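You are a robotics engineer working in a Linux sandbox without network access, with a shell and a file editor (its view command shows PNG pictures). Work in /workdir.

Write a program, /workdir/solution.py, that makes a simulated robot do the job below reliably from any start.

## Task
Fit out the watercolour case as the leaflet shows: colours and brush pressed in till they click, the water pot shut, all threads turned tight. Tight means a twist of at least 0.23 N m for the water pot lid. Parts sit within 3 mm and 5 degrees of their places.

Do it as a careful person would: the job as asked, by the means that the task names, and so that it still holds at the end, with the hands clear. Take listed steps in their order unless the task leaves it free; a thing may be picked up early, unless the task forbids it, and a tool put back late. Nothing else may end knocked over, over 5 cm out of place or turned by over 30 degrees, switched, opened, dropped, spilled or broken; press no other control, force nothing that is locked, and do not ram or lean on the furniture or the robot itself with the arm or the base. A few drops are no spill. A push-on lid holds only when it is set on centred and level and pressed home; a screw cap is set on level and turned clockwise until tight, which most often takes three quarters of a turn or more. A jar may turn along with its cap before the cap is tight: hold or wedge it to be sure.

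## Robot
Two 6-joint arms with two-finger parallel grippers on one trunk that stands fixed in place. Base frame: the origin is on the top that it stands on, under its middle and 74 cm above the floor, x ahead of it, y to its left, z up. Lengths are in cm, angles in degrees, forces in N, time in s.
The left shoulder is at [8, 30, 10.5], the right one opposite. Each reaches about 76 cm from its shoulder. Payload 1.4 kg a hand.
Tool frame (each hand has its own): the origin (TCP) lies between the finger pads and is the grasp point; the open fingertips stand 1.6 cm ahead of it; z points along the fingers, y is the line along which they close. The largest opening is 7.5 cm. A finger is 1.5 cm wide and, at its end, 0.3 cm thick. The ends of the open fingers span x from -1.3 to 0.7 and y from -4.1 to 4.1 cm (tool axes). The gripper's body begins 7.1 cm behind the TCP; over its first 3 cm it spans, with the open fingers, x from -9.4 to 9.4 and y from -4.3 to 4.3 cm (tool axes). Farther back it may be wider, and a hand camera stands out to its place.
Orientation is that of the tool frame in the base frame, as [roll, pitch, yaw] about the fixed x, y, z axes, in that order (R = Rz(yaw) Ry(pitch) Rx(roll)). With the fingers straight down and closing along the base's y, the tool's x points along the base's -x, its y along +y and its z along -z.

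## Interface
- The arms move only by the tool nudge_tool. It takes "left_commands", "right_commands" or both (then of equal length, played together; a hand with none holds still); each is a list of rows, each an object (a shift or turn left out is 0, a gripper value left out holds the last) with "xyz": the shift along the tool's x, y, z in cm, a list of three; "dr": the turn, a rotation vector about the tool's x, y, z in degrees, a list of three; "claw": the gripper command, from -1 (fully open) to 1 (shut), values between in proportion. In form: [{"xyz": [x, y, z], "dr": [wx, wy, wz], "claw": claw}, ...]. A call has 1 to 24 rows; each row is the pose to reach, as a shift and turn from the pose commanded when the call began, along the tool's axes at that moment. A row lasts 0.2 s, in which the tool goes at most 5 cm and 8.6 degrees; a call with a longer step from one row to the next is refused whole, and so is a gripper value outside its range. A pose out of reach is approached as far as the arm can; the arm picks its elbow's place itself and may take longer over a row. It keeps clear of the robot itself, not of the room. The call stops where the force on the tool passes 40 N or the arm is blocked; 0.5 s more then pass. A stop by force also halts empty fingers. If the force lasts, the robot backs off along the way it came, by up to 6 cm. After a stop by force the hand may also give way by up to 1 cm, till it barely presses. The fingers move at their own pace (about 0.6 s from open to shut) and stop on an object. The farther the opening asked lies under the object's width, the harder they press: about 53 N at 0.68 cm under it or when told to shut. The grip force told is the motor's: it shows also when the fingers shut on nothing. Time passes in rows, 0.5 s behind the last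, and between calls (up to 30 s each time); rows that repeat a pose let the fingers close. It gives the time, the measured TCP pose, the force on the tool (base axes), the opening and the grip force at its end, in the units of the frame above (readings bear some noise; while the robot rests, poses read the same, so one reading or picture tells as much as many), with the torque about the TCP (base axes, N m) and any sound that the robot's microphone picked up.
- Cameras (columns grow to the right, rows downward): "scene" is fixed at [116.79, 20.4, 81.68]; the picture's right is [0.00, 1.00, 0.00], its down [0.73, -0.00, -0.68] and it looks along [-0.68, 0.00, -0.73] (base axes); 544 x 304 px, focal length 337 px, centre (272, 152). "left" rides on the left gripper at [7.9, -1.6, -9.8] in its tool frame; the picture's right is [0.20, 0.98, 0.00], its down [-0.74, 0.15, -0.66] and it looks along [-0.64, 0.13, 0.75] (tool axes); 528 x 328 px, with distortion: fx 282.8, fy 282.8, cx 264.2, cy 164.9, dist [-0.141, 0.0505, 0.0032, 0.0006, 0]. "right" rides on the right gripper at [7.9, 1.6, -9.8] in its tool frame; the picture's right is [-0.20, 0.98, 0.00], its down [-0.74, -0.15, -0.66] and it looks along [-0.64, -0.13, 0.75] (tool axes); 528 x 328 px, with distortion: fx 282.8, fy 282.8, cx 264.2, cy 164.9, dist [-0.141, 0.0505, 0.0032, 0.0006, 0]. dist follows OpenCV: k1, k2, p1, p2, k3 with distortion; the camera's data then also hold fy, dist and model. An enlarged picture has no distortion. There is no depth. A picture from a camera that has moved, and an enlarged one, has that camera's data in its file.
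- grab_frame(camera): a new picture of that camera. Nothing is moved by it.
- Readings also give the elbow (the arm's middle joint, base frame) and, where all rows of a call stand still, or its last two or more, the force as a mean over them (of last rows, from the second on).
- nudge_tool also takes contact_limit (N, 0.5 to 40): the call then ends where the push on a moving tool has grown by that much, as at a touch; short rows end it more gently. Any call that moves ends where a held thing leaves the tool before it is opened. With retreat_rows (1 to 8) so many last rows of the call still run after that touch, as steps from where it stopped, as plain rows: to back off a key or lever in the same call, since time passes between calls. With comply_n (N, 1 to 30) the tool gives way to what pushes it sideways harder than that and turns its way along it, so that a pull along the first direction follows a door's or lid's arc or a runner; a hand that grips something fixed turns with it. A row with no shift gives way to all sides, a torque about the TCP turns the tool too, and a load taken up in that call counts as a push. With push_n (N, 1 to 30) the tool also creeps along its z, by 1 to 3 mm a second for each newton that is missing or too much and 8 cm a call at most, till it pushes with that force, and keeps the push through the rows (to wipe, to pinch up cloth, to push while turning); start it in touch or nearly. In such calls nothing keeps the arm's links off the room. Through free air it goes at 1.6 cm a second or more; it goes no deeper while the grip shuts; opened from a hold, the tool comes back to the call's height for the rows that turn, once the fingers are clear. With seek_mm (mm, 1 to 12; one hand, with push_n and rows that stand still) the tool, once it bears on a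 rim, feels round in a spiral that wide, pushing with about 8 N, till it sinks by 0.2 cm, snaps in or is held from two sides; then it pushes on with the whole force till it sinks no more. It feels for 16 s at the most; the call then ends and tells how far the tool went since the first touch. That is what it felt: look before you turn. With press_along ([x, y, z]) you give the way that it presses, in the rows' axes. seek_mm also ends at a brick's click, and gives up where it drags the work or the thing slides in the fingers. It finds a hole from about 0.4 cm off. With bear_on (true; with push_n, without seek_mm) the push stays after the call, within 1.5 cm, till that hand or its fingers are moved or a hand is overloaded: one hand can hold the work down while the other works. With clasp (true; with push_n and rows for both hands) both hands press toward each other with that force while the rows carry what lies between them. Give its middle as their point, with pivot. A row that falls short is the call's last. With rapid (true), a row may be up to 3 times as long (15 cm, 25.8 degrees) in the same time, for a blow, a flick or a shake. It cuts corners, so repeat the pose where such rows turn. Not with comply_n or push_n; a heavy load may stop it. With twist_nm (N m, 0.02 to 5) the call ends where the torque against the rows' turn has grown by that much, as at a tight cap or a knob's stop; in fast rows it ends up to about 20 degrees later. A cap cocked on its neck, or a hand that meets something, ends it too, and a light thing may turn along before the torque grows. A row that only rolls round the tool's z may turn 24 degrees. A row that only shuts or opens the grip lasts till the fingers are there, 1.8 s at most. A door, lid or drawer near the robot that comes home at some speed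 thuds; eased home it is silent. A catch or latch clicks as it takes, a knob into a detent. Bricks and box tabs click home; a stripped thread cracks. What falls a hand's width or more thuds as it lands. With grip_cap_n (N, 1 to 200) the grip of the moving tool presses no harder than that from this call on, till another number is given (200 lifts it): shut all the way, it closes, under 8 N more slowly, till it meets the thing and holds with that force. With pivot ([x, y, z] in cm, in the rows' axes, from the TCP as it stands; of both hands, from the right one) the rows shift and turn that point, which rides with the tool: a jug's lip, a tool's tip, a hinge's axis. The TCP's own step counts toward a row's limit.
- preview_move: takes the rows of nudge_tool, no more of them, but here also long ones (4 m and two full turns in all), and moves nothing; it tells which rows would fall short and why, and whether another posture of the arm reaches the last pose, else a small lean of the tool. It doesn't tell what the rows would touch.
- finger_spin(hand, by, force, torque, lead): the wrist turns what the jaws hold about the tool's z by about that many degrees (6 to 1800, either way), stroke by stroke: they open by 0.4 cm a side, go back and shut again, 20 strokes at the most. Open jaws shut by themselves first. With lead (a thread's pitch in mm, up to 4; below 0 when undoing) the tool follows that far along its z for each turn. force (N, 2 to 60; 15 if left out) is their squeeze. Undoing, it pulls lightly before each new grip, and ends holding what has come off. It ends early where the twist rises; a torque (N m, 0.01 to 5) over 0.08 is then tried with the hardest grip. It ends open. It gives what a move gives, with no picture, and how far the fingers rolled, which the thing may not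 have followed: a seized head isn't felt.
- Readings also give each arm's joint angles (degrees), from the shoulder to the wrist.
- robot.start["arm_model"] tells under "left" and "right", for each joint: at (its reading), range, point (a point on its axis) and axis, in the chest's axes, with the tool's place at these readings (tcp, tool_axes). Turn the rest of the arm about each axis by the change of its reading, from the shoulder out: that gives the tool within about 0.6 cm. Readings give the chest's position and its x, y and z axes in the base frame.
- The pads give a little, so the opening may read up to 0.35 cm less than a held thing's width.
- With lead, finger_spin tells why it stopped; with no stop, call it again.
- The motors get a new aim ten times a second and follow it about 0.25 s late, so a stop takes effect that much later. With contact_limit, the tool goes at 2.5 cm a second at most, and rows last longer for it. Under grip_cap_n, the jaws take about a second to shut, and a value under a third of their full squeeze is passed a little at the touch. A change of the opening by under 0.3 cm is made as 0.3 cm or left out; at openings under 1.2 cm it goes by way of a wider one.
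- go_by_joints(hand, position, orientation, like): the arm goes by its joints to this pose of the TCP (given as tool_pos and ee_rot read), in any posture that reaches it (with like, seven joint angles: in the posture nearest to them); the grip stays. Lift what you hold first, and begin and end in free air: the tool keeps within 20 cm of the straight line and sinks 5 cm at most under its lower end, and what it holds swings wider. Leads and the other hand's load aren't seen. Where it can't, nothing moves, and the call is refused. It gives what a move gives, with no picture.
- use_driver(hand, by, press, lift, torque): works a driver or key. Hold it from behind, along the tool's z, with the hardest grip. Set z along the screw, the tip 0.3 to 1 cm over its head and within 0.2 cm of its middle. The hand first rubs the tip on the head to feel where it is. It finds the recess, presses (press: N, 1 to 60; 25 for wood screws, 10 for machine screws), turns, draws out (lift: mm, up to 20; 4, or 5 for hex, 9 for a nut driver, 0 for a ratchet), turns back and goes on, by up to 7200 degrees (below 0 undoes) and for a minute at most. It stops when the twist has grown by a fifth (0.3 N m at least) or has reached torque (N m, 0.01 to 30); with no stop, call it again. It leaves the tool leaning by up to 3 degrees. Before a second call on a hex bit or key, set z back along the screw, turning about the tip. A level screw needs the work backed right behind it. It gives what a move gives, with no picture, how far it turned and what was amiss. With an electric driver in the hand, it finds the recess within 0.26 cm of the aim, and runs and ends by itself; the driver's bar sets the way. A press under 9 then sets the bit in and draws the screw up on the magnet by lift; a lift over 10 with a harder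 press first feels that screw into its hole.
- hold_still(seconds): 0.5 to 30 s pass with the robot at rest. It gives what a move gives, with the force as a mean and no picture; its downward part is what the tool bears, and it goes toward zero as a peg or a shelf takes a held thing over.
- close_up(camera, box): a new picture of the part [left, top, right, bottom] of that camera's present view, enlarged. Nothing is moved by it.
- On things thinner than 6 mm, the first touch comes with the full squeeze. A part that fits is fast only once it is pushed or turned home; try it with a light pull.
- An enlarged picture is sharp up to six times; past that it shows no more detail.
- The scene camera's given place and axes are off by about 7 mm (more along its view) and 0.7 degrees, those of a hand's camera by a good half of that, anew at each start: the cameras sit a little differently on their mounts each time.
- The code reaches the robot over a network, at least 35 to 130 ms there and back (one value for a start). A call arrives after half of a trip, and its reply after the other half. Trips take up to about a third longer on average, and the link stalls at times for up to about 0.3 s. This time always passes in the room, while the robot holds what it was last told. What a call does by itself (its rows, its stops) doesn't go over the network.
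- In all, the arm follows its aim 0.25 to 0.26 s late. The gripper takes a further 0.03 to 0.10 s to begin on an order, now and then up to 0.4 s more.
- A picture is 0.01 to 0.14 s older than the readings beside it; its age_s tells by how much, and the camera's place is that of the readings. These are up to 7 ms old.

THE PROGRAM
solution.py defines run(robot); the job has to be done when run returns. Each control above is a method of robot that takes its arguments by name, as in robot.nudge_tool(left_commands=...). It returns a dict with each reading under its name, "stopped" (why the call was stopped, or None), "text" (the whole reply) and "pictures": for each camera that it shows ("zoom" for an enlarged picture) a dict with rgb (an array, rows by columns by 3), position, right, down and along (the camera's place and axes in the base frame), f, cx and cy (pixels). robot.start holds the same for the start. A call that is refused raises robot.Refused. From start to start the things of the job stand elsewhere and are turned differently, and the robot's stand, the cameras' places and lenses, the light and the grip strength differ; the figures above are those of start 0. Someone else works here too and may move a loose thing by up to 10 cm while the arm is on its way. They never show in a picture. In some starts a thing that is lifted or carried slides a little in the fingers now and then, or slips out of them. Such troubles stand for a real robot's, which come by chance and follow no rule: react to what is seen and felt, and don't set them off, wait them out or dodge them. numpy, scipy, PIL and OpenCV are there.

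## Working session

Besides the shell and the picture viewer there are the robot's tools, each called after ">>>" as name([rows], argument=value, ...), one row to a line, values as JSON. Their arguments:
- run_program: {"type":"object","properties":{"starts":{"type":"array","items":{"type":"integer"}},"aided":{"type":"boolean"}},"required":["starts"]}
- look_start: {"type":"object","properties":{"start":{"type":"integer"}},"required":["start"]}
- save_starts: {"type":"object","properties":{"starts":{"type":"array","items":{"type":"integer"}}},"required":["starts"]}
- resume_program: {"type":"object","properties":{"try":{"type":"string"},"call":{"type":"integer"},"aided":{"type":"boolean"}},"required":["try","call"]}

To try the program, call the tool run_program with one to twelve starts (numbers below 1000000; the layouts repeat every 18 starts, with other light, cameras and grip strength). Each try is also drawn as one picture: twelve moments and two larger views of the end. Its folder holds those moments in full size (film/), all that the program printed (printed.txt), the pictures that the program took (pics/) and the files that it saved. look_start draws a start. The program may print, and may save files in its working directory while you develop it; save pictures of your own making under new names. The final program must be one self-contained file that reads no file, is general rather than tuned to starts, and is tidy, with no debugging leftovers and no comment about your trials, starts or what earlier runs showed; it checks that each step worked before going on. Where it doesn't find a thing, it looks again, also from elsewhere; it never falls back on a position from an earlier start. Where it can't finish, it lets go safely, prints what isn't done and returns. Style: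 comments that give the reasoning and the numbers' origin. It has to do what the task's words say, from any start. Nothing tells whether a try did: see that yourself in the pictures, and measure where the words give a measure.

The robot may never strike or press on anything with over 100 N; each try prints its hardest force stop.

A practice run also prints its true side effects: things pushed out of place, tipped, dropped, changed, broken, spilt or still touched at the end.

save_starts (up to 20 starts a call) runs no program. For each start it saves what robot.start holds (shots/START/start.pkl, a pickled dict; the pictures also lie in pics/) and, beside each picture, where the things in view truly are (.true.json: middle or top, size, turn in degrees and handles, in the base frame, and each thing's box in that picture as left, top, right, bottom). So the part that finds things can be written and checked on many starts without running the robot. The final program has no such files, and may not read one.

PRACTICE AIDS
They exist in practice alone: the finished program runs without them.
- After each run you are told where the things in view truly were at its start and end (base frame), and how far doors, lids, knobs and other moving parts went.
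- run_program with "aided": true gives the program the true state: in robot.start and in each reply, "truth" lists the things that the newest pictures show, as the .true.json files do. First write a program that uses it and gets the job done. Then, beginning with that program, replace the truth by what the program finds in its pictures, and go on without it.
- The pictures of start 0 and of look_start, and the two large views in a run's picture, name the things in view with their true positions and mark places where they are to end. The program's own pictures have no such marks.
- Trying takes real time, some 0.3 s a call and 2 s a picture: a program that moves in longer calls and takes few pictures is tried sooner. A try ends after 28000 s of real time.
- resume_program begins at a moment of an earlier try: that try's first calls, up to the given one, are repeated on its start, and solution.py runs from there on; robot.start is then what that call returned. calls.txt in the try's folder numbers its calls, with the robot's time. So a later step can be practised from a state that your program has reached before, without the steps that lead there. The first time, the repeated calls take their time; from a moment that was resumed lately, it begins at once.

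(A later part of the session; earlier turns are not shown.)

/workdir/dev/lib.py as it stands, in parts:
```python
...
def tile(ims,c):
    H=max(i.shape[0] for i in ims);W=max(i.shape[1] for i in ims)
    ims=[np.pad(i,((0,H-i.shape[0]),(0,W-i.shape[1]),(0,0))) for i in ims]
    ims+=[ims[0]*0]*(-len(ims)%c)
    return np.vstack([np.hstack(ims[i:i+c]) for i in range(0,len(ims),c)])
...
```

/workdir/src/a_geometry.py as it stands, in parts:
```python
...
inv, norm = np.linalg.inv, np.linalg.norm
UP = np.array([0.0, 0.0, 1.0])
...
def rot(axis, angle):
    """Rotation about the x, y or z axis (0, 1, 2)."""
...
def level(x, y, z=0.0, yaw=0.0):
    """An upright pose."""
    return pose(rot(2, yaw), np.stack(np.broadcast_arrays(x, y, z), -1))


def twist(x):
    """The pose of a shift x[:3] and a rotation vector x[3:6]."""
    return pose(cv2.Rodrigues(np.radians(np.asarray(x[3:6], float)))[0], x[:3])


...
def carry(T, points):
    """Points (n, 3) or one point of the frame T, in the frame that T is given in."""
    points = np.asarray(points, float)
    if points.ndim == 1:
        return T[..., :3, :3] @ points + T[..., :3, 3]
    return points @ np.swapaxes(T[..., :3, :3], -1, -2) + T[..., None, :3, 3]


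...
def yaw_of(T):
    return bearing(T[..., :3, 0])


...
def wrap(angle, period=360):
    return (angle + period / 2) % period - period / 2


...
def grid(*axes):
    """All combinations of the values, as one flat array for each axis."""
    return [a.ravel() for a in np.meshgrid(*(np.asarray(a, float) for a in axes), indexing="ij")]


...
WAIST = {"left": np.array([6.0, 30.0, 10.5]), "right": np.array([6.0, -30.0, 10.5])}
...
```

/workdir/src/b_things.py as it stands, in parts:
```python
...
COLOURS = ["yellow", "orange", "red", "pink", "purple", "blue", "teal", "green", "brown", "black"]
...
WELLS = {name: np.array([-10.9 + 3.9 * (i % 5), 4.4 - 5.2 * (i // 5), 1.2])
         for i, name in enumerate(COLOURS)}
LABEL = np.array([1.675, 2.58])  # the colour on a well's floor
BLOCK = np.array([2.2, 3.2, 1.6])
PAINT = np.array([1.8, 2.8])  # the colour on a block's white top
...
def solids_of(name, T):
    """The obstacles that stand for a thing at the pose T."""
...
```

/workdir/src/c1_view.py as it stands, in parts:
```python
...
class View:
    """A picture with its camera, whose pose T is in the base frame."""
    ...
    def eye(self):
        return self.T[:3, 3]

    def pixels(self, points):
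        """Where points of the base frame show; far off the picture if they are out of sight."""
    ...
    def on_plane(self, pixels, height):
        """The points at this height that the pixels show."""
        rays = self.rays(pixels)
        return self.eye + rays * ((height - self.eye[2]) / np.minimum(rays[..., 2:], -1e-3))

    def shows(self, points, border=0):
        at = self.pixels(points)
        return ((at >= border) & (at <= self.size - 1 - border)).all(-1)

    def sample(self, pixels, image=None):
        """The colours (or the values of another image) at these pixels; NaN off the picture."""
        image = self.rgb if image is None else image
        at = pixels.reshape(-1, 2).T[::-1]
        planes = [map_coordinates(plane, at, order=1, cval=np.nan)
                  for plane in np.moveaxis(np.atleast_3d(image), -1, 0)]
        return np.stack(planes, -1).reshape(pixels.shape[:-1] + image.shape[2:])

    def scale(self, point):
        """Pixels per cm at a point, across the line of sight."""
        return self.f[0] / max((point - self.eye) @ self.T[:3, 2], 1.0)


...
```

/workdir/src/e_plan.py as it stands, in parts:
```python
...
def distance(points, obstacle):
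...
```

>>> run_program(starts=[36,37,43,45], aided=true)

```text
start 36: the program ran to its end; ended at 81 s after 56 calls; force stops 0; side effects: none; picture: runs/011_start36/film.png
truly, at the start (base frame, cm): watercolour case middle [46.6, 30.1, 1.5], turned 45.0 degrees; water pot middle [57.9, 46.5, 2.2], turned 51.0 degrees; watercolour block middle [51.6, 10.6, 0.8], turned 32.0 degrees; watercolour block middle [34.1, 2.2, 0.8], turned 56.0 degrees; watercolour block middle [24.4, 10.3, 0.8], turned 75.0 degrees; watercolour block middle [68.8, 44.0, 0.8], turned 57.0 degrees; watercolour block middle [18.4, 20.9, 0.8], turned 61.0 degrees; watercolour block middle [81.0, 39.8, 0.8], turned 73.0 degrees; watercolour block middle [35.4, 13.5, 0.8], turned 72.0 degrees; watercolour block middle [27.0, 16.9, 0.8], turned 21.0 degrees; watercolour block middle [64.9, 30.8, 0.8], turned 37.0 degrees; watercolour block middle [29.0, -5.3, 0.8], turned 57.0 degrees; water pot lid middle [59.9, 59.4, 0.7], turned -116.0 degrees; travel brush middle [45.1, 46.8, 1.8], turned 47.0 degrees; brush rest middle [44.6, 46.3, 0.9], turned 47.0 degrees; watercolour leaflet middle [29.2, 56.3, 13.3], turned 39.0 degrees
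truly, at the end (base frame, cm): watercolour case middle [46.6, 30.1, 1.5], turned 45.0 degrees; water pot middle [57.9, 46.5, 2.2], turned 51.0 degrees; watercolour block middle [51.6, 10.6, 0.8], turned 32.0 degrees; watercolour block middle [34.1, 2.2, 0.8], turned 56.0 degrees; watercolour block middle [24.4, 10.3, 0.8], turned 75.0 degrees; watercolour block middle [68.8, 44.0, 0.8], turned 57.0 degrees; watercolour block middle [18.4, 20.9, 0.8], turned 61.0 degrees; watercolour block middle [81.0, 39.8, 0.8], turned 73.0 degrees; watercolour block middle [35.4, 13.5, 0.8], turned 72.0 degrees; watercolour block middle [27.0, 16.9, 0.8], turned 21.0 degrees; watercolour block middle [64.9, 30.8, 0.8], turned 37.0 degrees; watercolour block middle [29.0, -5.3, 0.8], turned 57.0 degrees; water pot lid middle [59.9, 59.4, 0.7], turned -116.0 degrees; travel brush middle [45.1, 46.8, 1.8], turned 47.0 degrees; brush rest middle [44.6, 46.3, 0.9], turned 47.0 degrees; watercolour leaflet middle [29.2, 56.3, 13.3], turned 39.0 degrees
['stopped', 'text', '2.69 times; it has an f, cx and cy of its own', 'truth']
b8 34 0.0s None [-0.31 -1.7   0.21 -0.42  0.13 -0.29]
b5 15 0.0s None [ 0.14  3.34 -5.46  3.31 -0.4   0.12]
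b3 6 0.0s None [-0.09 -0.41 -2.95  2.35 -0.08 -0.13]
[[0.45 0.83 1.33 0.98 0.98 0.83]
 [0.44 2.02 0.63 1.92 0.97 1.14]]

start 37: the program ran to its end; ended at 83 s after 55 calls; force stops 0; side effects: none; picture: runs/011_start37/film.png
truly, at the start (base frame, cm): watercolour case middle [43.5, -33.6, 1.5], turned -60.0 degrees; water pot middle [67.0, -37.1, 2.2], turned -19.0 degrees; watercolour block middle [26.6, -23.1, 0.8], turned -65.0 degrees; watercolour block middle [27.3, -4.5, 0.8], turned -16.0 degrees; watercolour block middle [26.6, -11.5, 0.8], turned -40.0 degrees; watercolour block middle [50.1, -62.4, 0.8], turned -26.0 degrees; watercolour block middle [45.3, -11.9, 0.8], turned -53.0 degrees; watercolour block middle [58.9, -52.1, 0.8], turned -37.0 degrees; watercolour block middle [21.4, -31.7, 0.8], turned -26.0 degrees; watercolour block middle [31.1, -15.1, 0.8], turned -52.0 degrees; watercolour block middle [39.8, -50.9, 0.8], turned -73.0 degrees; watercolour block middle [14.9, -27.8, 0.8], turned -68.0 degrees; water pot lid middle [65.6, -55.1, 0.7], turned 152.0 degrees; travel brush middle [52.8, -22.3, 1.8], turned -46.0 degrees; etching press drive gear middle [44.0, 36.9, 7.0], turned to 0.0 degrees (shut 0.0, open 360.0); etching press roller middle [59.1, 52.0, 16.3], turned to 0.0 degrees (shut 0.0, open 360.0)
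truly, at the end (base frame, cm): watercolour case middle [43.5, -33.6, 1.5], turned -60.0 degrees; water pot middle [67.0, -37.1, 2.2], turned -19.0 degrees; watercolour block middle [26.6, -23.1, 0.8], turned -65.0 degrees; watercolour block middle [27.3, -4.5, 0.8], turned -16.0 degrees; watercolour block middle [26.6, -11.5, 0.8], turned -40.0 degrees; watercolour block middle [50.1, -62.4, 0.8], turned -26.0 degrees; watercolour block middle [45.3, -11.9, 0.8], turned -53.0 degrees; watercolour block middle [58.9, -52.1, 0.8], turned -37.0 degrees; watercolour block middle [21.4, -31.7, 0.8], turned -26.0 degrees; watercolour block middle [31.1, -15.1, 0.8], turned -52.0 degrees; watercolour block middle [39.8, -50.9, 0.8], turned -73.0 degrees; watercolour block middle [14.9, -27.8, 0.8], turned -68.0 degrees; water pot lid middle [65.6, -55.1, 0.7], turned 152.0 degrees; travel brush middle [52.8, -22.3, 1.8], turned -46.0 degrees; etching press drive gear middle [44.0, 36.9, 7.0], turned to 0.0 degrees (shut 0.0, open 360.0); brush rest middle [52.3, -21.8, 0.9], turned -46.0 degrees
truly, parts that move: etching press drive gear turns from 0 (shut) to 360 (open) degrees: 0 at the start, 0 to 0 on the way, 0 at the end; etching press roller turns from 0 (shut) to 360 (open) degrees: 0 at the start, 0 to 0 on the way, 0 at the end
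['stopped', 'text', '2.71 times; it has an f, cx and cy of its own', 'truth']
lid 15 0.0s None [-0.35  0.21  1.37  0.45  0.3  -0.09]
pot 16 0.0s None [-0.08  1.57 -2.52  2.    0.27 -0.28]
[[0.38 1.   0.76 0.92 0.9  0.85]
 [0.61 1.23 1.17 0.95 1.11 0.77]]

start 43: the program ran to its end; ended at 60 s after 54 calls; force stops 0; side effects: none; picture: runs/011_start43/film.png
truly, at the start (base frame, cm): watercolour case middle [22.2, -19.7, 1.5], turned -98.0 degrees; water pot middle [35.4, -39.1, 2.2], turned -98.0 degrees; watercolour block middle [7.5, -4.0, 0.8], turned -130.0 degrees; watercolour block middle [34.0, 17.5, 0.8], turned -55.0 degrees; watercolour block middle [34.2, 10.8, 0.8], turned -60.0 degrees; watercolour block middle [28.7, -38.0, 0.8], turned -57.0 degrees; watercolour block middle [31.1, 1.4, 0.8], turned -54.0 degrees; watercolour block middle [9.6, -42.8, 0.8], turned -84.0 degrees; watercolour block middle [18.0, 0.0, 0.8], turned -74.0 degrees; watercolour block middle [23.6, 4.6, 0.8], turned -110.0 degrees; watercolour block middle [18.9, -42.2, 0.8], turned -122.0 degrees; watercolour block middle [24.2, 17.3, 0.8], turned -114.0 degrees; water pot lid middle [35.4, -49.2, 0.7], turned 81.0 degrees; travel brush middle [38.3, -19.5, 1.8], turned -107.0 degrees; brush rest middle [38.5, -18.9, 0.9], turned -107.0 degrees; watercolour leaflet middle [55.3, -7.6, 13.3], turned -89.0 degrees
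truly, at the end (base frame, cm): watercolour case middle [22.2, -19.7, 1.5], turned -98.0 degrees; water pot middle [35.4, -39.1, 2.2], turned -98.0 degrees; watercolour block middle [7.5, -4.0, 0.8], turned -130.0 degrees; watercolour block middle [34.0, 17.5, 0.8], turned -55.0 degrees; watercolour block middle [34.2, 10.8, 0.8], turned -60.0 degrees; watercolour block middle [28.7, -38.0, 0.8], turned -57.0 degrees; watercolour block middle [31.1, 1.4, 0.8], turned -54.0 degrees; watercolour block middle [9.6, -42.8, 0.8], turned -84.0 degrees; watercolour block middle [18.0, 0.0, 0.8], turned -74.0 degrees; watercolour block middle [23.6, 4.6, 0.8], turned -110.0 degrees; watercolour block middle [18.9, -42.2, 0.8], turned -122.0 degrees; watercolour block middle [24.2, 17.3, 0.8], turned -114.0 degrees; water pot lid middle [35.4, -49.2, 0.7], turned 81.0 degrees; travel brush middle [38.3, -19.5, 1.8], turned -107.0 degrees; brush rest middle [38.5, -18.9, 0.9], turned -107.0 degrees; etching press drive gear middle [72.2, 30.0, 7.0], turned to 0.0 degrees (shut 0.0, open 360.0)
truly, parts that move: etching press drive gear turns from 0 (shut) to 360 (open) degrees: 0 at the start, 0 to 0 on the way, 0 at the end
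['stopped', 'text', '2.53 times; it has an f, cx and cy of its own', 'truth']
[[0.38 1.45 0.84 1.17 1.1  0.77]
 [0.39 0.83 1.4  1.67 0.97 0.85]]

start 45: the program ran to its end; ended at 70 s after 49 calls; force stops 0; side effects: none; picture: runs/011_start45/film.png
truly, at the start (base frame, cm): watercolour case middle [48.9, 27.3, 1.5], turned 48.0 degrees; water pot middle [54.6, 51.4, 2.2], turned 39.0 degrees; watercolour block middle [43.9, 6.7, 0.8], turned 20.0 degrees; watercolour block middle [15.2, 11.2, 0.8], turned 96.0 degrees; watercolour block middle [33.7, 12.3, 0.8], turned 56.0 degrees; watercolour block middle [68.1, 47.1, 0.8], turned 25.0 degrees; watercolour block middle [20.3, 18.7, 0.8], turned 38.0 degrees; watercolour block middle [78.1, 44.1, 0.8], turned 79.0 degrees; watercolour block middle [21.9, 9.7, 0.8], turned 19.0 degrees; watercolour block middle [29.6, 19.6, 0.8], turned 38.0 degrees; watercolour block middle [58.7, 42.4, 0.8], turned 37.0 degrees; watercolour block middle [32.2, 0.6, 0.8], turned 26.0 degrees; water pot lid middle [61.0, 55.1, 0.7], turned -118.0 degrees; travel brush middle [43.9, 42.8, 1.8], turned 42.0 degrees; watercolour leaflet middle [29.7, 52.8, 13.3], turned 55.0 degrees; etching press bed middle [-25.5, 59.4, 11.4], slid to 0.0 (shut 0.0, open 38.0)
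truly, at the end (base frame, cm): watercolour case middle [48.9, 27.3, 1.5], turned 48.0 degrees; water pot middle [54.6, 51.4, 2.2], turned 39.0 degrees; watercolour block middle [43.9, 6.7, 0.8], turned 20.0 degrees; watercolour block middle [15.2, 11.2, 0.8], turned 96.0 degrees; watercolour block middle [33.7, 12.3, 0.8], turned 56.0 degrees; watercolour block middle [68.1, 47.1, 0.8], turned 25.0 degrees; watercolour block middle [20.3, 18.7, 0.8], turned 38.0 degrees; watercolour block middle [78.1, 44.1, 0.8], turned 79.0 degrees; watercolour block middle [21.9, 9.7, 0.8], turned 19.0 degrees; watercolour block middle [29.6, 19.6, 0.8], turned 38.0 degrees; watercolour block middle [58.7, 42.4, 0.8], turned 37.0 degrees; watercolour block middle [32.2, 0.6, 0.8], turned 26.0 degrees; water pot lid middle [61.0, 55.1, 0.7], turned -118.0 degrees; travel brush middle [43.9, 42.8, 1.8], turned 42.0 degrees; brush rest middle [43.4, 42.4, 0.9], turned 42.0 degrees; watercolour leaflet middle [29.7, 52.8, 13.3], turned 55.0 degrees
truly, parts that move: etching press bed slides from 0 (shut) to 380 (open) mm: 0 at the start, 0 to 0 on the way, 0 at the end; etching press drive gear turns from 0 (shut) to 360 (open) degrees: 0 at the start, 0 to 0 on the way, 0 at the end
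['stopped', 'text', '2.22 times; it has an f, cx and cy of its own', 'truth']
no view b5
no view b3
no view pot
no view lid
no view lid
[[0.3  0.96 1.12 1.48 0.94 0.95]
 [0.4  0.71 1.52 1.55 1.04 1.23]]
```

```bash
cd /workdir; cat > tmp/t5.py <<'E'
from dev.lib import *
ims=[]
for s in (36,37,43,45):
    L=pickle.load(open(f'runs/011_start{s}/log.pkl','rb'))
    P=[l for l in L if l[0]=='pic']
    print([l[4] for l in P])
    for tag,k in (('case',1),('b0',0),('b5',0),('pot',0),('lid',0),('brush',0)):
        c=[l for l in P if l[4]==tag]
        ims.append(cv2.resize(np.array(c[k][2]['rgb']),(400,248),interpolation=cv2.INTER_AREA) if c else np.zeros((248,400,3)))
wr(tile([ims[i*6+j] for j in range(6) for i in range(4)],4))
E
./py tmp/t5.py
```

```text
['tile', 'tile', 'tile', 'tile', 'case', 'case', 'case', 'case', 'case', 'case', 'case', 'b9', 'b2', 'b1', 'b4', 'b7', 'b6', 'b0', 'b8', 'b5', 'b3', 'pot', 'pot', 'brush', 'brush', 'lid', 'lid']
['tile', 'tile', 'case', 'case', 'case', 'case', 'case', 'case', 'case', 'b3', 'b8', 'lid', 'lid', 'b5', 'pot', 'pot', 'b6', 'brush', 'brush', 'b9', 'b0', 'b4', 'b7', 'b2', 'b1']
['tile', 'tile', 'tile', 'tile', 'tile', 'tile', 'case', 'case', 'case', 'case', 'case', 'case', 'case', 'b5', 'b8', 'lid', 'lid', 'b3', 'pot', 'pot', 'brush', 'brush', 'b4', 'b2', 'b1', 'b7', 'b6', 'b9', 'b0']
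['tile', 'tile', 'tile', 'tile', 'tile', 'tile', 'tile', 'tile', 'case', 'case', 'case', 'case', 'case', 'case', 'case', 'b1', 'b6', 'b9', 'b4', 'b2', 'b0', 'b7', 'b8', 'brush', 'brush', 'pot']
```

View /workdir/tmp/a.png

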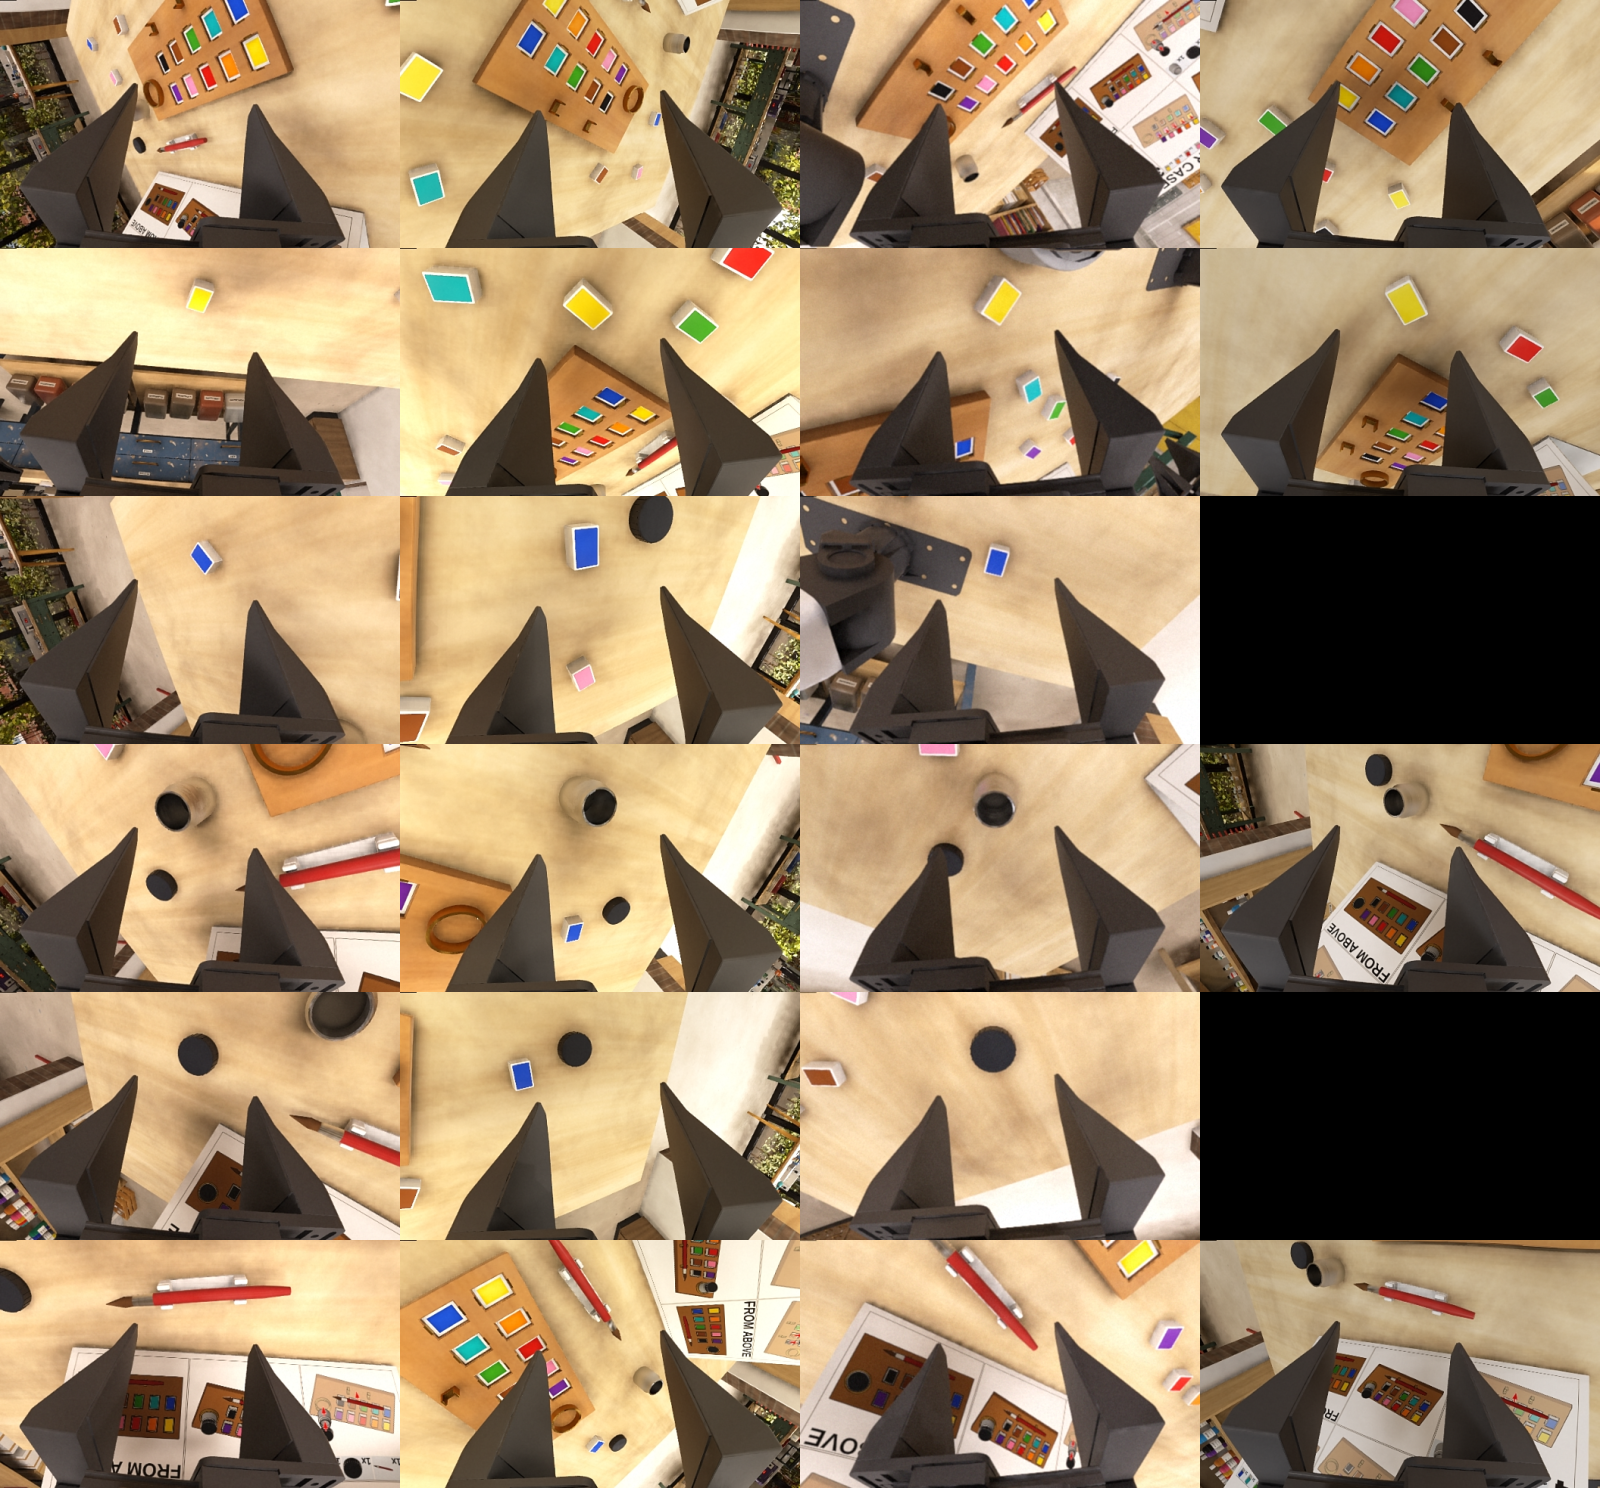

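```bash
cd /workdir; cat > tmp/t6.py <<'E'
from dev.lib import *
ims=[]
for s in (36,37,43,45):
    L=pickle.load(open(f'runs/011_start{s}/log.pkl','rb'));P=[l for l in L if l[0]=='truth'][0][1]
    pics=[l for l in L if l[0]=='pic']
    def crop(l,p,w):
        v=View(l[2]);u=v.pixels(p);k=300/(w*v.scale(p))
        return cv2.warpAffine(v.rgb,np.array([[k,0,150-k*u[0]],[0,k,150-k*u[1]]]),(300,300),flags=cv2.INTER_CUBIC)
    for l in [l for l in pics if l[4]=='pot'][:2]+[l for l in pics if l[4]=='pot'][:1]*(s==45): ims.append(crop(l,P['pot'][:3,3]+UP*2.5,10))
    for n,w in (('pot',12),('lid',12),('brush',24)):
        p=P[n][:3,3]+UP
        l=max([l for l in pics if l[4]=='tile'],key=lambda l:-np.abs((View(l[2]).pixels(p)-[272,152])/[272,152]).max())
        ims.append(crop(l,p,w))
wr(tile(ims,5))
E
./py tmp/t6.py
```

```text
(no output)
```

View /workdir/tmp/a.png

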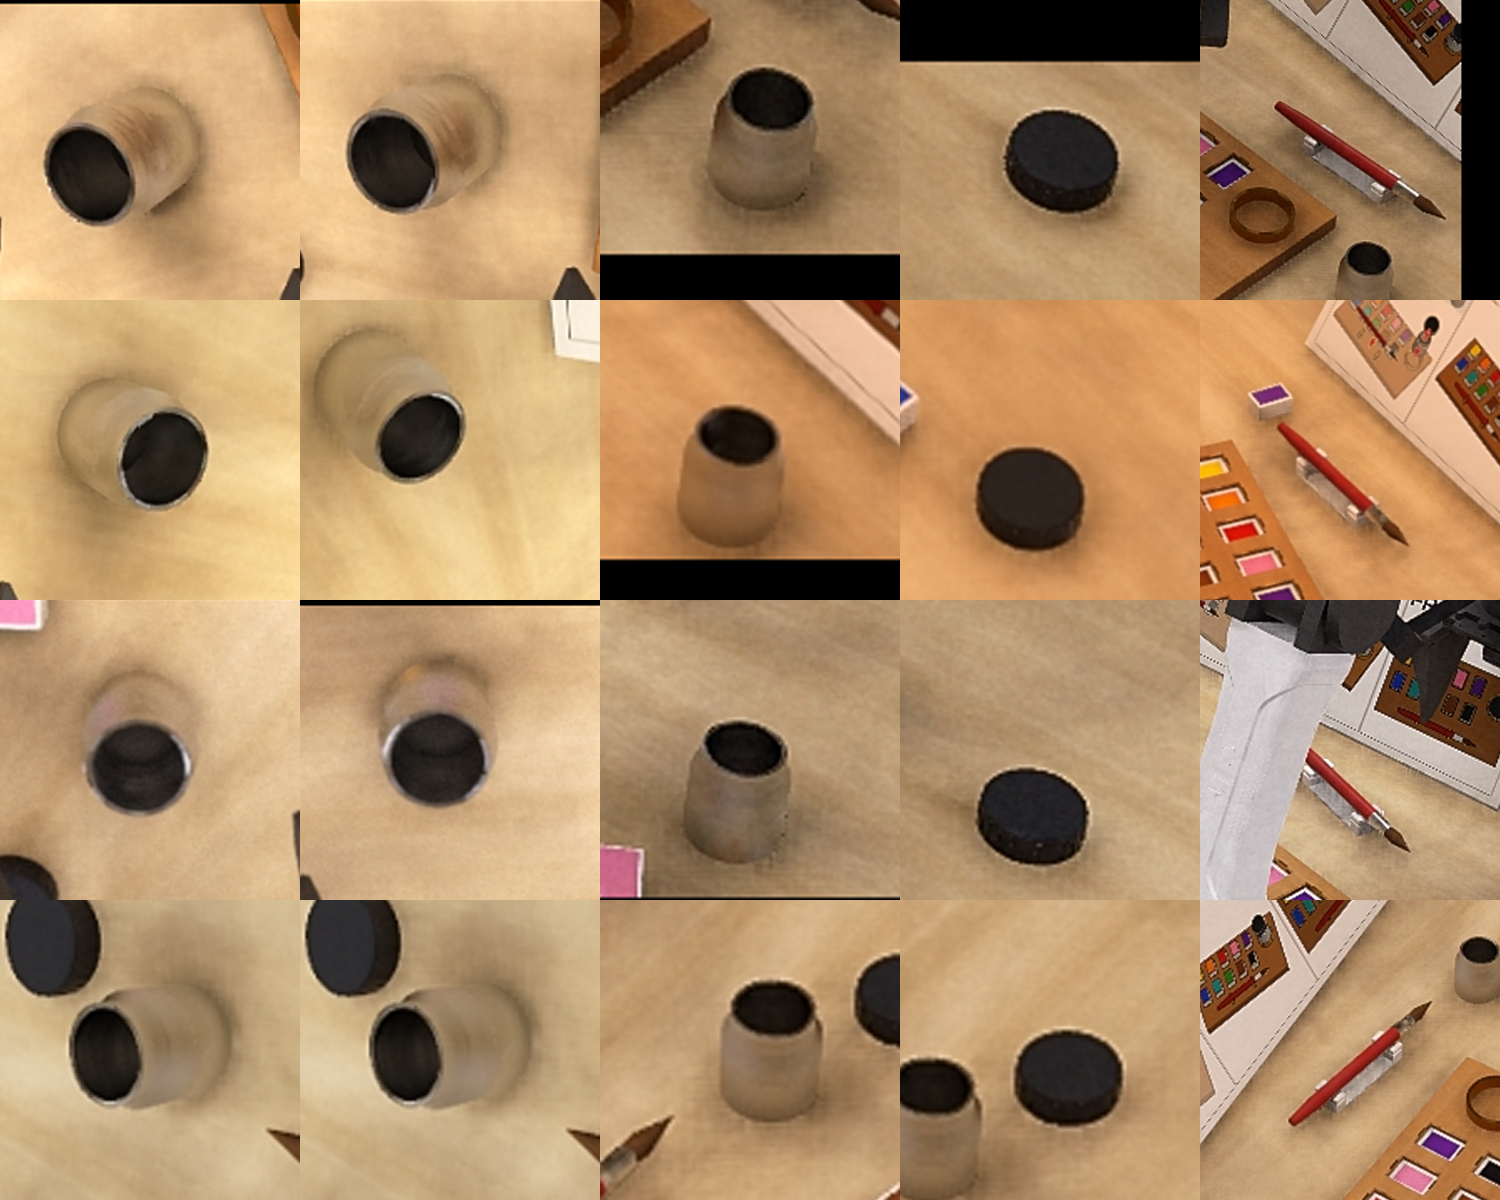

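```bash
cd /workdir; cat > src/c2_find.py <<'E'


# The paints as the cameras show them beside a white of 255.
PAINTS = np.array([[250, 235, 30], [250, 150, 20], [225, 30, 25], [250, 160, 215], [120, 45, 175],
                   [30, 80, 225], [15, 190, 195], [65, 170, 35], [150, 75, 25], [35, 35, 38]], float)


def likeness(rgb, white):
    """How much each colour looks like each of the ten paints, from 0 to 1. The hue counts
    most, as the exposure is only known roughly."""
    rgb = np.nan_to_num(rgb, nan=255.0)[..., None, :] * (255 / white)
    a, b = rgb + 25, PAINTS + 25
    top, paint_top = a.max(-1, keepdims=True), b.max(-1, keepdims=True)
    hue = ((a / top - b / paint_top) ** 2).sum(-1) / 0.2 ** 2
    return np.exp(-0.5 * (hue + (np.log(top / paint_top)[..., 0] / 0.35) ** 2))


def well_colours(filled):
    """Where the colour of each well lies in the case's frame, and its size."""
    return (np.array([WELLS[c] + UP * BLOCK[2] * (c in filled) for c in COLOURS]),
            np.array([PAINT if c in filled else LABEL for c in COLOURS]))


def find_case(view, guess, reach, turn, filled=()):
    """Search round the guess for the pattern of the ten wells' colours. Gives the best pose and
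    the number of colours that agree with it."""
    step, pad = 0.4, 32  # cells of a top view; no well lies over 32 cells from the case's middle
    cells = int(reach / step)
    span = step * np.arange(-cells - pad, cells + pad + 1)
    x, y = np.meshgrid(span + guess[0, 3], span + guess[1, 3], indexing="ij")
    spots = well_colours(filled)[0]
    white = np.percentile(view.rgb.max(2), 97)
    maps = {}
    for z in set(spots[:, 2]):
        at = view.pixels(np.stack([x, y, 0 * x + z + guess[2, 3]], -1))
        seen = ((at >= 0) & (at <= view.size - 1)).all(-1)
        like = np.zeros(x.shape + (10,), np.float32)
        like[seen] = likeness(view.sample(at[seen]), white)
        maps[z] = [cv2.blur(like[..., k], (3, 3)) for k in range(10)]
    # A colour counts by how much it stands out from its surroundings, so plain wood gives nothing.
    maps = [np.maximum(maps[z][k] - cv2.blur(maps[z][k], (11, 11)), 0) ** 0.5 for k, z in enumerate(spots[:, 2])]
    best, n = (-1, guess), 2 * cells + 1
    for yaw in yaw_of(guess) + np.arange(-turn, turn + 0.1, 2.5):
        offsets = np.round(spots @ rot(2, yaw).T / step).astype(int) + pad
        total = sum(m[i:i + n, j:j + n] for m, (i, j, _) in zip(maps, offsets))
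        i, j = np.unravel_index(total.argmax(), total.shape)
        if total[i, j] > best[0]:
            best = total[i, j], level(x[i + pad, 0], y[0, j + pad], guess[2, 3], yaw)
    return best[1], best[0]


def rectangle(size, counts=(5, 7)):
    """Points on the sides of a level rectangle, clear of its corners, and the sides' normals."""
    points, normals = [], []
    for axis, count in ((1, counts[0]), (0, counts[1])):
        for sign, along in itertools.product((-1, 1), np.linspace(-0.78, 0.78, count)):
            normals.append(np.eye(3)[axis] * sign)
            points.append((normals[-1] + np.eye(3)[1 - axis] * along) * np.r_[size, 0] / 2)
    return np.array(points), np.array(normals)


def find_edges(view, points, normals, reach, inner, outer):
    """Look across an outline for the step from the colour inner to the colour outer. Gives the
    pixels found, the outline's normals in the picture, and which of them can be trusted."""
    at = view.pixels(points)
    along = view.pixels(points + 0.01 * np.cross(UP, normals)) - at
    across = np.c_[-along[:, 1], along[:, 0]] / (norm(along, axis=1)[:, None] + 1e-9)
    across *= np.sign(((view.pixels(points + 0.01 * normals) - at) * across).sum(1))[:, None]
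    return scan(view, at, across, reach, inner, outer)


def scan(view, at, across, reach, inner, outer):
    steps = np.arange(-np.ceil(reach) - 3, np.ceil(reach) + 3.1, 0.5)
    colours = view.sample(at[:, None] + across[:, None] * steps[:, None])
    inner, contrast = np.broadcast_to(inner, (len(at), 3)), np.broadcast_to(outer - inner, (len(at), 3))
    size = np.maximum(norm(contrast, axis=1), 1)[:, None]
    mix = ((colours - inner[:, None]) * contrast[:, None]).sum(2) / size ** 2
    slope = np.nan_to_num(gaussian_filter1d(mix, 1.3, axis=1, order=1))
    # Of several steps the right one has the inner colour just behind it.
    behind = np.nan_to_num(norm(colours - inner[:, None], axis=2) / size, nan=9)
    behind = np.minimum(np.roll(behind, 4, axis=1), np.roll(behind, 6, axis=1))
    rows, k = np.arange(len(at)), (slope * (behind < 0.33))[:, 6:-6].argmax(1) + 6
    before, peak, after = slope[rows, k - 1], slope[rows, k], slope[rows, k + 1]
    offset = steps[k] + 0.25 * (after - before) / np.maximum(2 * peak - before - after, 1e-6)
    rise = np.max([mix[rows, k + d] for d in (2, 3, 4, 5)], axis=0)
    good = (peak > 0.045) & (peak >= np.maximum(before, after)) & (behind[rows, k] < 0.33) & (rise > 0.5)
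    return at + across * offset[:, None], across, good


class Fit:
    """A thing's pose, fitted to the edges of a picture, with how sure it is."""

    def __init__(self, view, T, edges, spread, reach):
        """edges(T, reach) gives points of the thing's frame with what scan found for them; spread
        is how far T may be off (shifts and turns in its own frame); reach is that in pixels."""
        spread, x = np.array(spread, float), np.zeros(7)
        spread = np.r_[np.maximum(spread, 1e-4), 0.15]  # the last: edges seem shifted by blur, in pixels
        self.T, self.share, self.error = T, 0.0, np.inf
        for window in (reach, max(reach / 2, 2.5), 2.5, 1.5):
            points, (found, across, good) = edges(self.T, window)
            if good.sum() < 6:
                self.share = 0.0
                return

            def misses(x):
                at = view.pixels(carry(T @ twist(x * spread), points[good]))
                return ((at - found[good]) * across[good]).sum(1) + x[6] * spread[6]

            # Gauss-Newton, with less weight on edges that lie far from the outline.
            for _ in range(4):
                r = misses(x)
                J = np.array([misses(x + 0.01 * e) - r for e in np.eye(7)]).T / 0.01
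                soft = max(0.3, 1.5 * np.median(np.abs(r)))
                weight = 1 / (1 + (r / soft) ** 2) / (2 * soft) ** 2
                H = J.T @ (J * weight[:, None])
                x = x - np.linalg.solve(H + np.eye(7), J.T @ (weight * r) + x)
            self.T = T @ twist(x * spread)
        r = np.abs(misses(x))
        self.agree = np.zeros(len(good), bool)
        self.agree[good] = r < 1.0
        self.share, self.error, self.blur = self.agree.mean(), np.median(r), x[6] * spread[6]
        self.covariance = (inv(H + np.eye(7)) * np.outer(spread, spread))[:6, :6]


def colour_within(view, T, centre, size):
    x, y = grid(np.linspace(-0.25, 0.25, 3) * size[0], np.linspace(-0.3, 0.3, 5) * size[1])
    colours = view.sample(view.pixels(carry(T, centre + np.c_[x, y, 0 * x])))
    return np.median(np.nan_to_num(colours, nan=128), axis=0)


def white_round(view, T, centre, size):
    """The colour of the white rim, 0.2 cm wide, round a patch of paint."""
    points = np.concatenate([rectangle(size + k)[0] for k in (0.12, 0.22, 0.32)]) + centre
    colours = np.nan_to_num(view.sample(view.pixels(carry(T, points))))
    return colours[np.argsort(-colours.min(1))[2:14]].mean(0)


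def fit_patches(view, T, centres, sizes, spread, reach):
    """Fit the outlines of white-rimmed patches of colour that lie level in the frame T."""
    outlines = [rectangle(size) for size in sizes]
    points = np.concatenate([p + centre for (p, _), centre in zip(outlines, centres)])
    normals, count = np.concatenate([n for _, n in outlines]), len(outlines[0][0])

    def edges(T, window):
        inner = np.array([colour_within(view, T, c, s) for c, s in zip(centres, sizes)])
        white = np.max([white_round(view, T, c, s) for c, s in zip(centres, sizes)], axis=0)
        found, across, good = find_edges(view, carry(T, points), normals @ T[:3, :3].T, window,
                                         np.repeat(inner, count, 0), white)
        return points, (found, across, good)

    return Fit(view, T, edges, spread, reach)


def outlines(view, image, thresholds, height, areas):
    """The outlines of dark spots in the image, laid onto a plane, whose area there is in range."""
    for threshold in thresholds:
        mask = (image < threshold).astype(np.uint8)
        contours, nesting = cv2.findContours(mask, cv2.RETR_CCOMP, cv2.CHAIN_APPROX_NONE)
        keep = [c[:, 0] for c, n in zip(contours, nesting[0] if contours else ()) if n[3] < 0 and 14 < len(c) < 700]
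        for contour in keep:
            if contour.min() == 0 or (contour.max(0) == view.size - 1).any():
                continue
            middle = contour.mean(0)
            wide = contour + 0.5 * (contour - middle) / np.maximum(norm(contour - middle, axis=1), 1)[:, None]
            outline = view.on_plane(wide[::len(wide) // 40 + 1], height)[:, :2].astype(np.float32)
            if areas[0] < cv2.contourArea(outline) < areas[1]:
                yield outline


def find_blocks(view, hidden):
    """The blocks that stand on the table, as (pose, cost of being each colour). hidden tells for
    points whether something else is seen there."""
    found, tried = [], []
    for channel in (2, 1, 0):
        for outline in outlines(view, view.rgb[..., channel], (50, 75, 100, 130, 165, 200, 228), BLOCK[2], (3.0, 7.5)):
            centre, sides, angle = cv2.minAreaRect(outline)
            T = level(*centre, 0, angle + 90 * (sides[0] > sides[1]))
            if (np.abs(np.sort(sides) / PAINT - 1).max() > 0.3 or cv2.contourArea(outline) < 0.74 * np.prod(sides)
                    or any(norm(T[:3, 3] - B[:3, 3]) < 1.5 for B, _ in found)
                    or sum(norm(T[:3, 3] - p) < 1 for p in tried) > 2 or hidden(carry(T, UP * BLOCK[2]))):
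                continue
            tried.append(T[:3, 3])
            # The height may give by 4 % of the distance, since the camera's own is not exact.
            give = 0.04 * (view.eye[2] - BLOCK[2])
            fit = fit_patches(view, T, [UP * BLOCK[2]], [PAINT], (1, 1, give, 2, 2, 15), 3)
            if fit.share >= 0.7:
                found.append((fit, paint_costs(view, fit.T)))
                found[-1] = (grounded(view, fit.T, BLOCK[2]), found[-1][1])
    return found


def grounded(view, T, height):
    """The upright pose on the table at which a thing's point of that height shows as it does at T."""
    top = view.on_plane(view.pixels(carry(T, UP * height)), height)
    return level(top[0], top[1], 0, yaw_of(T))


def paint_costs(view, T):
    colour, white = (f(view, T, UP * BLOCK[2], PAINT) for f in (colour_within, white_round))
    return np.r_[colour, white]
E
cat > dev/data.py <<'E'
from dev.lib import *
def load(run):
    L=pickle.load(open(f'/workdir/runs/{run}/log.pkl','rb'))
    return [l for l in L if l[0]=='start'][0][1],[l for l in L if l[0]=='truth'][0][1],[l for l in L if l[0]=='pic']
RUNS=sorted(r.split('/')[-1] for r in glob.glob('/workdir/runs/01[12]_*'))
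def hider(v,P):
    S=solids_of('leaflet',P['leaflet'])[:1]
    def hidden(p):
        ray=p+(v.eye-p)/norm(v.eye-p)*np.arange(0,min(60,norm(v.eye-p)),1.)[:,None]
        return distance(ray,S[0]).min()<0 or distance(p[None],solids_of('case',P['case'])[0])[0]<0.3 or min(norm(p-w) for w in WAIST.values())>90
    return hidden
E
cat > tmp/t7.py <<'E'
from dev.data import *
rows=[]
for run in RUNS:
    st,P,pics=load(run);t0=time.time();nf=0;n=0;miss=[]
    B=[P[k] for k in P if k[0]=='b' and k!='brush']
    for l in pics:
        v=View(l[2]);F=find_blocks(v,hider(v,P));got=set()
        for T,c in F:
            d=[norm(T[:2,3]-b[:2,3]) for b in B];k=int(np.argmin(d))
            if d[k]<3+.08*norm(v.eye-T[:3,3])*(l[1]!='scene') and abs(wrap(yaw_of(T)-yaw_of(B[k]),180))<15: rows.append((k,*c,l[1]=='scene',v.scale(T[:3,3])));n+=1;got.add(k)
            else: nf+=1;print('  false',l[4],T[:2,3],c,'%.1f'%d[k])
        for k,b in enumerate(B):
            if k not in got and (l[4]==f'b{k}' or l[1]=='scene' and v.shows(b[:3,3],25)): miss.append((l[4],k))
    print(run,n,nf,miss,'%.2fs/pic'%((time.time()-t0)/len(pics)))
R=np.array(rows);pickle.dump(R,open('tmp/cols.pkl','wb'))
E
./py tmp/t7.py
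```

```text
011_start36 54 0 [] 0.06s/pic
  false tile [ 14.93 -30.97] [ 38.98  26.5   18.61 245.08 211.84 183.03] 3.2
  false tile [ 26.52 -26.39] [252.81 188.83  15.25 247.82 201.51 151.67] 3.3
  false tile [ 30.9  -18.65] [ 74.91 130.64  27.31 237.05 208.14 168.43] 3.6
  false tile [ 26.38 -15.12] [223.34  36.    21.04 252.47 202.47 174.59] 3.6
  false tile [27.16 -8.34] [252.37 120.81  16.69 250.63 199.54 162.61] 3.2
  false tile [ 21.32 -34.74] [ 39.24 155.27 134.56 231.34 216.62 188.25] 3.0
  false tile [ 44.78 -15.39] [118.3   42.98 108.79 245.45 202.89 191.64] 3.5
011_start37 51 7 [('tile', 0), ('tile', 1), ('tile', 2), ('tile', 4), ('tile', 6), ('tile', 7), ('tile', 9)] 0.06s/pic
  false tile [20.93 14.  ] [ 37.8   33.76  33.85 239.82 233.47 229.71] 4.6
  false tile [ 4.89 -6.32] [227.68 198.1   20.97 245.42 234.73 201.48] 3.5
  false tile [ 4.91 -6.34] [230.03 202.41  21.79 248.4  239.31 200.66] 3.5
  false tile [ 4.88 -6.31] [229.83 201.9   19.29 248.19 234.09 202.05] 3.5
  false tile [20.94 14.01] [ 37.2   32.97  32.82 238.05 231.89 226.05] 4.6
  false tile [30.5   7.66] [204.98  39.12  31.53 246.43 231.03 223.8 ] 4.9
  false tile [30.32 14.03] [221.96 119.8   21.48 242.99 221.7  202.8 ] 5.0
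  false tile [20.34  1.81] [ 69.11 147.61  44.25 241.56 242.46 228.36] 3.0
  false tile [27.6  -1.42] [112.54  49.3  154.83 245.13 240.4  242.11] 4.5
  false tile [15.03 -2.61] [ 33.73 168.59 174.69 231.62 240.63 236.21] 4.0
  false tile [ 16.05 -43.54] [117.53  59.45  27.22 244.09 233.22 229.17] 3.2
  false tile [ 4.91 -6.29] [225.95 196.97  18.52 241.86 228.81 196.55] 3.5
  false tile [ 25.53 -39.48] [204.05 104.05 136.85 241.59 211.38 212.08] 3.5
011_start43 39 13 [('tile', 9), ('tile', 0), ('tile', 1), ('tile', 2), ('tile', 4), ('tile', 6), ('tile', 7), ('tile', 9), ('tile', 3), ('tile', 8)] 0.05s/pic
011_start45 58 0 [('tile', 3), ('tile', 3), ('tile', 3), ('tile', 3)] 0.07s/pic
```

```bash
cd /workdir; cat > tmp/t8.py <<'E'
from dev.data import *
ims=[]
for s in range(18):
    st=pickle.load(open(f'shots/{s}/start.pkl','rb'));v=View(st['pictures']['scene'])
    X,Y=np.meshgrid(np.arange(-12,24,.2),np.arange(-50,50,.2),indexing='ij')
    im=np.nan_to_num(v.sample(v.pixels(np.stack([X,Y,0*X+.5],-1)))).astype(np.uint8).copy()
    for y in (-30,30): cv2.rectangle(im,(int((y-10+50)*5),int((2.4+12)*5)),(int((y+10+50)*5),int((9.6+12)*5)),(255,0,255))
    cv2.circle(im,(250,60),22,(255,0,255))
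    ims.append(im)
wr(tile(ims,3))
E
./py tmp/t8.py
```

```text
(no output)
```

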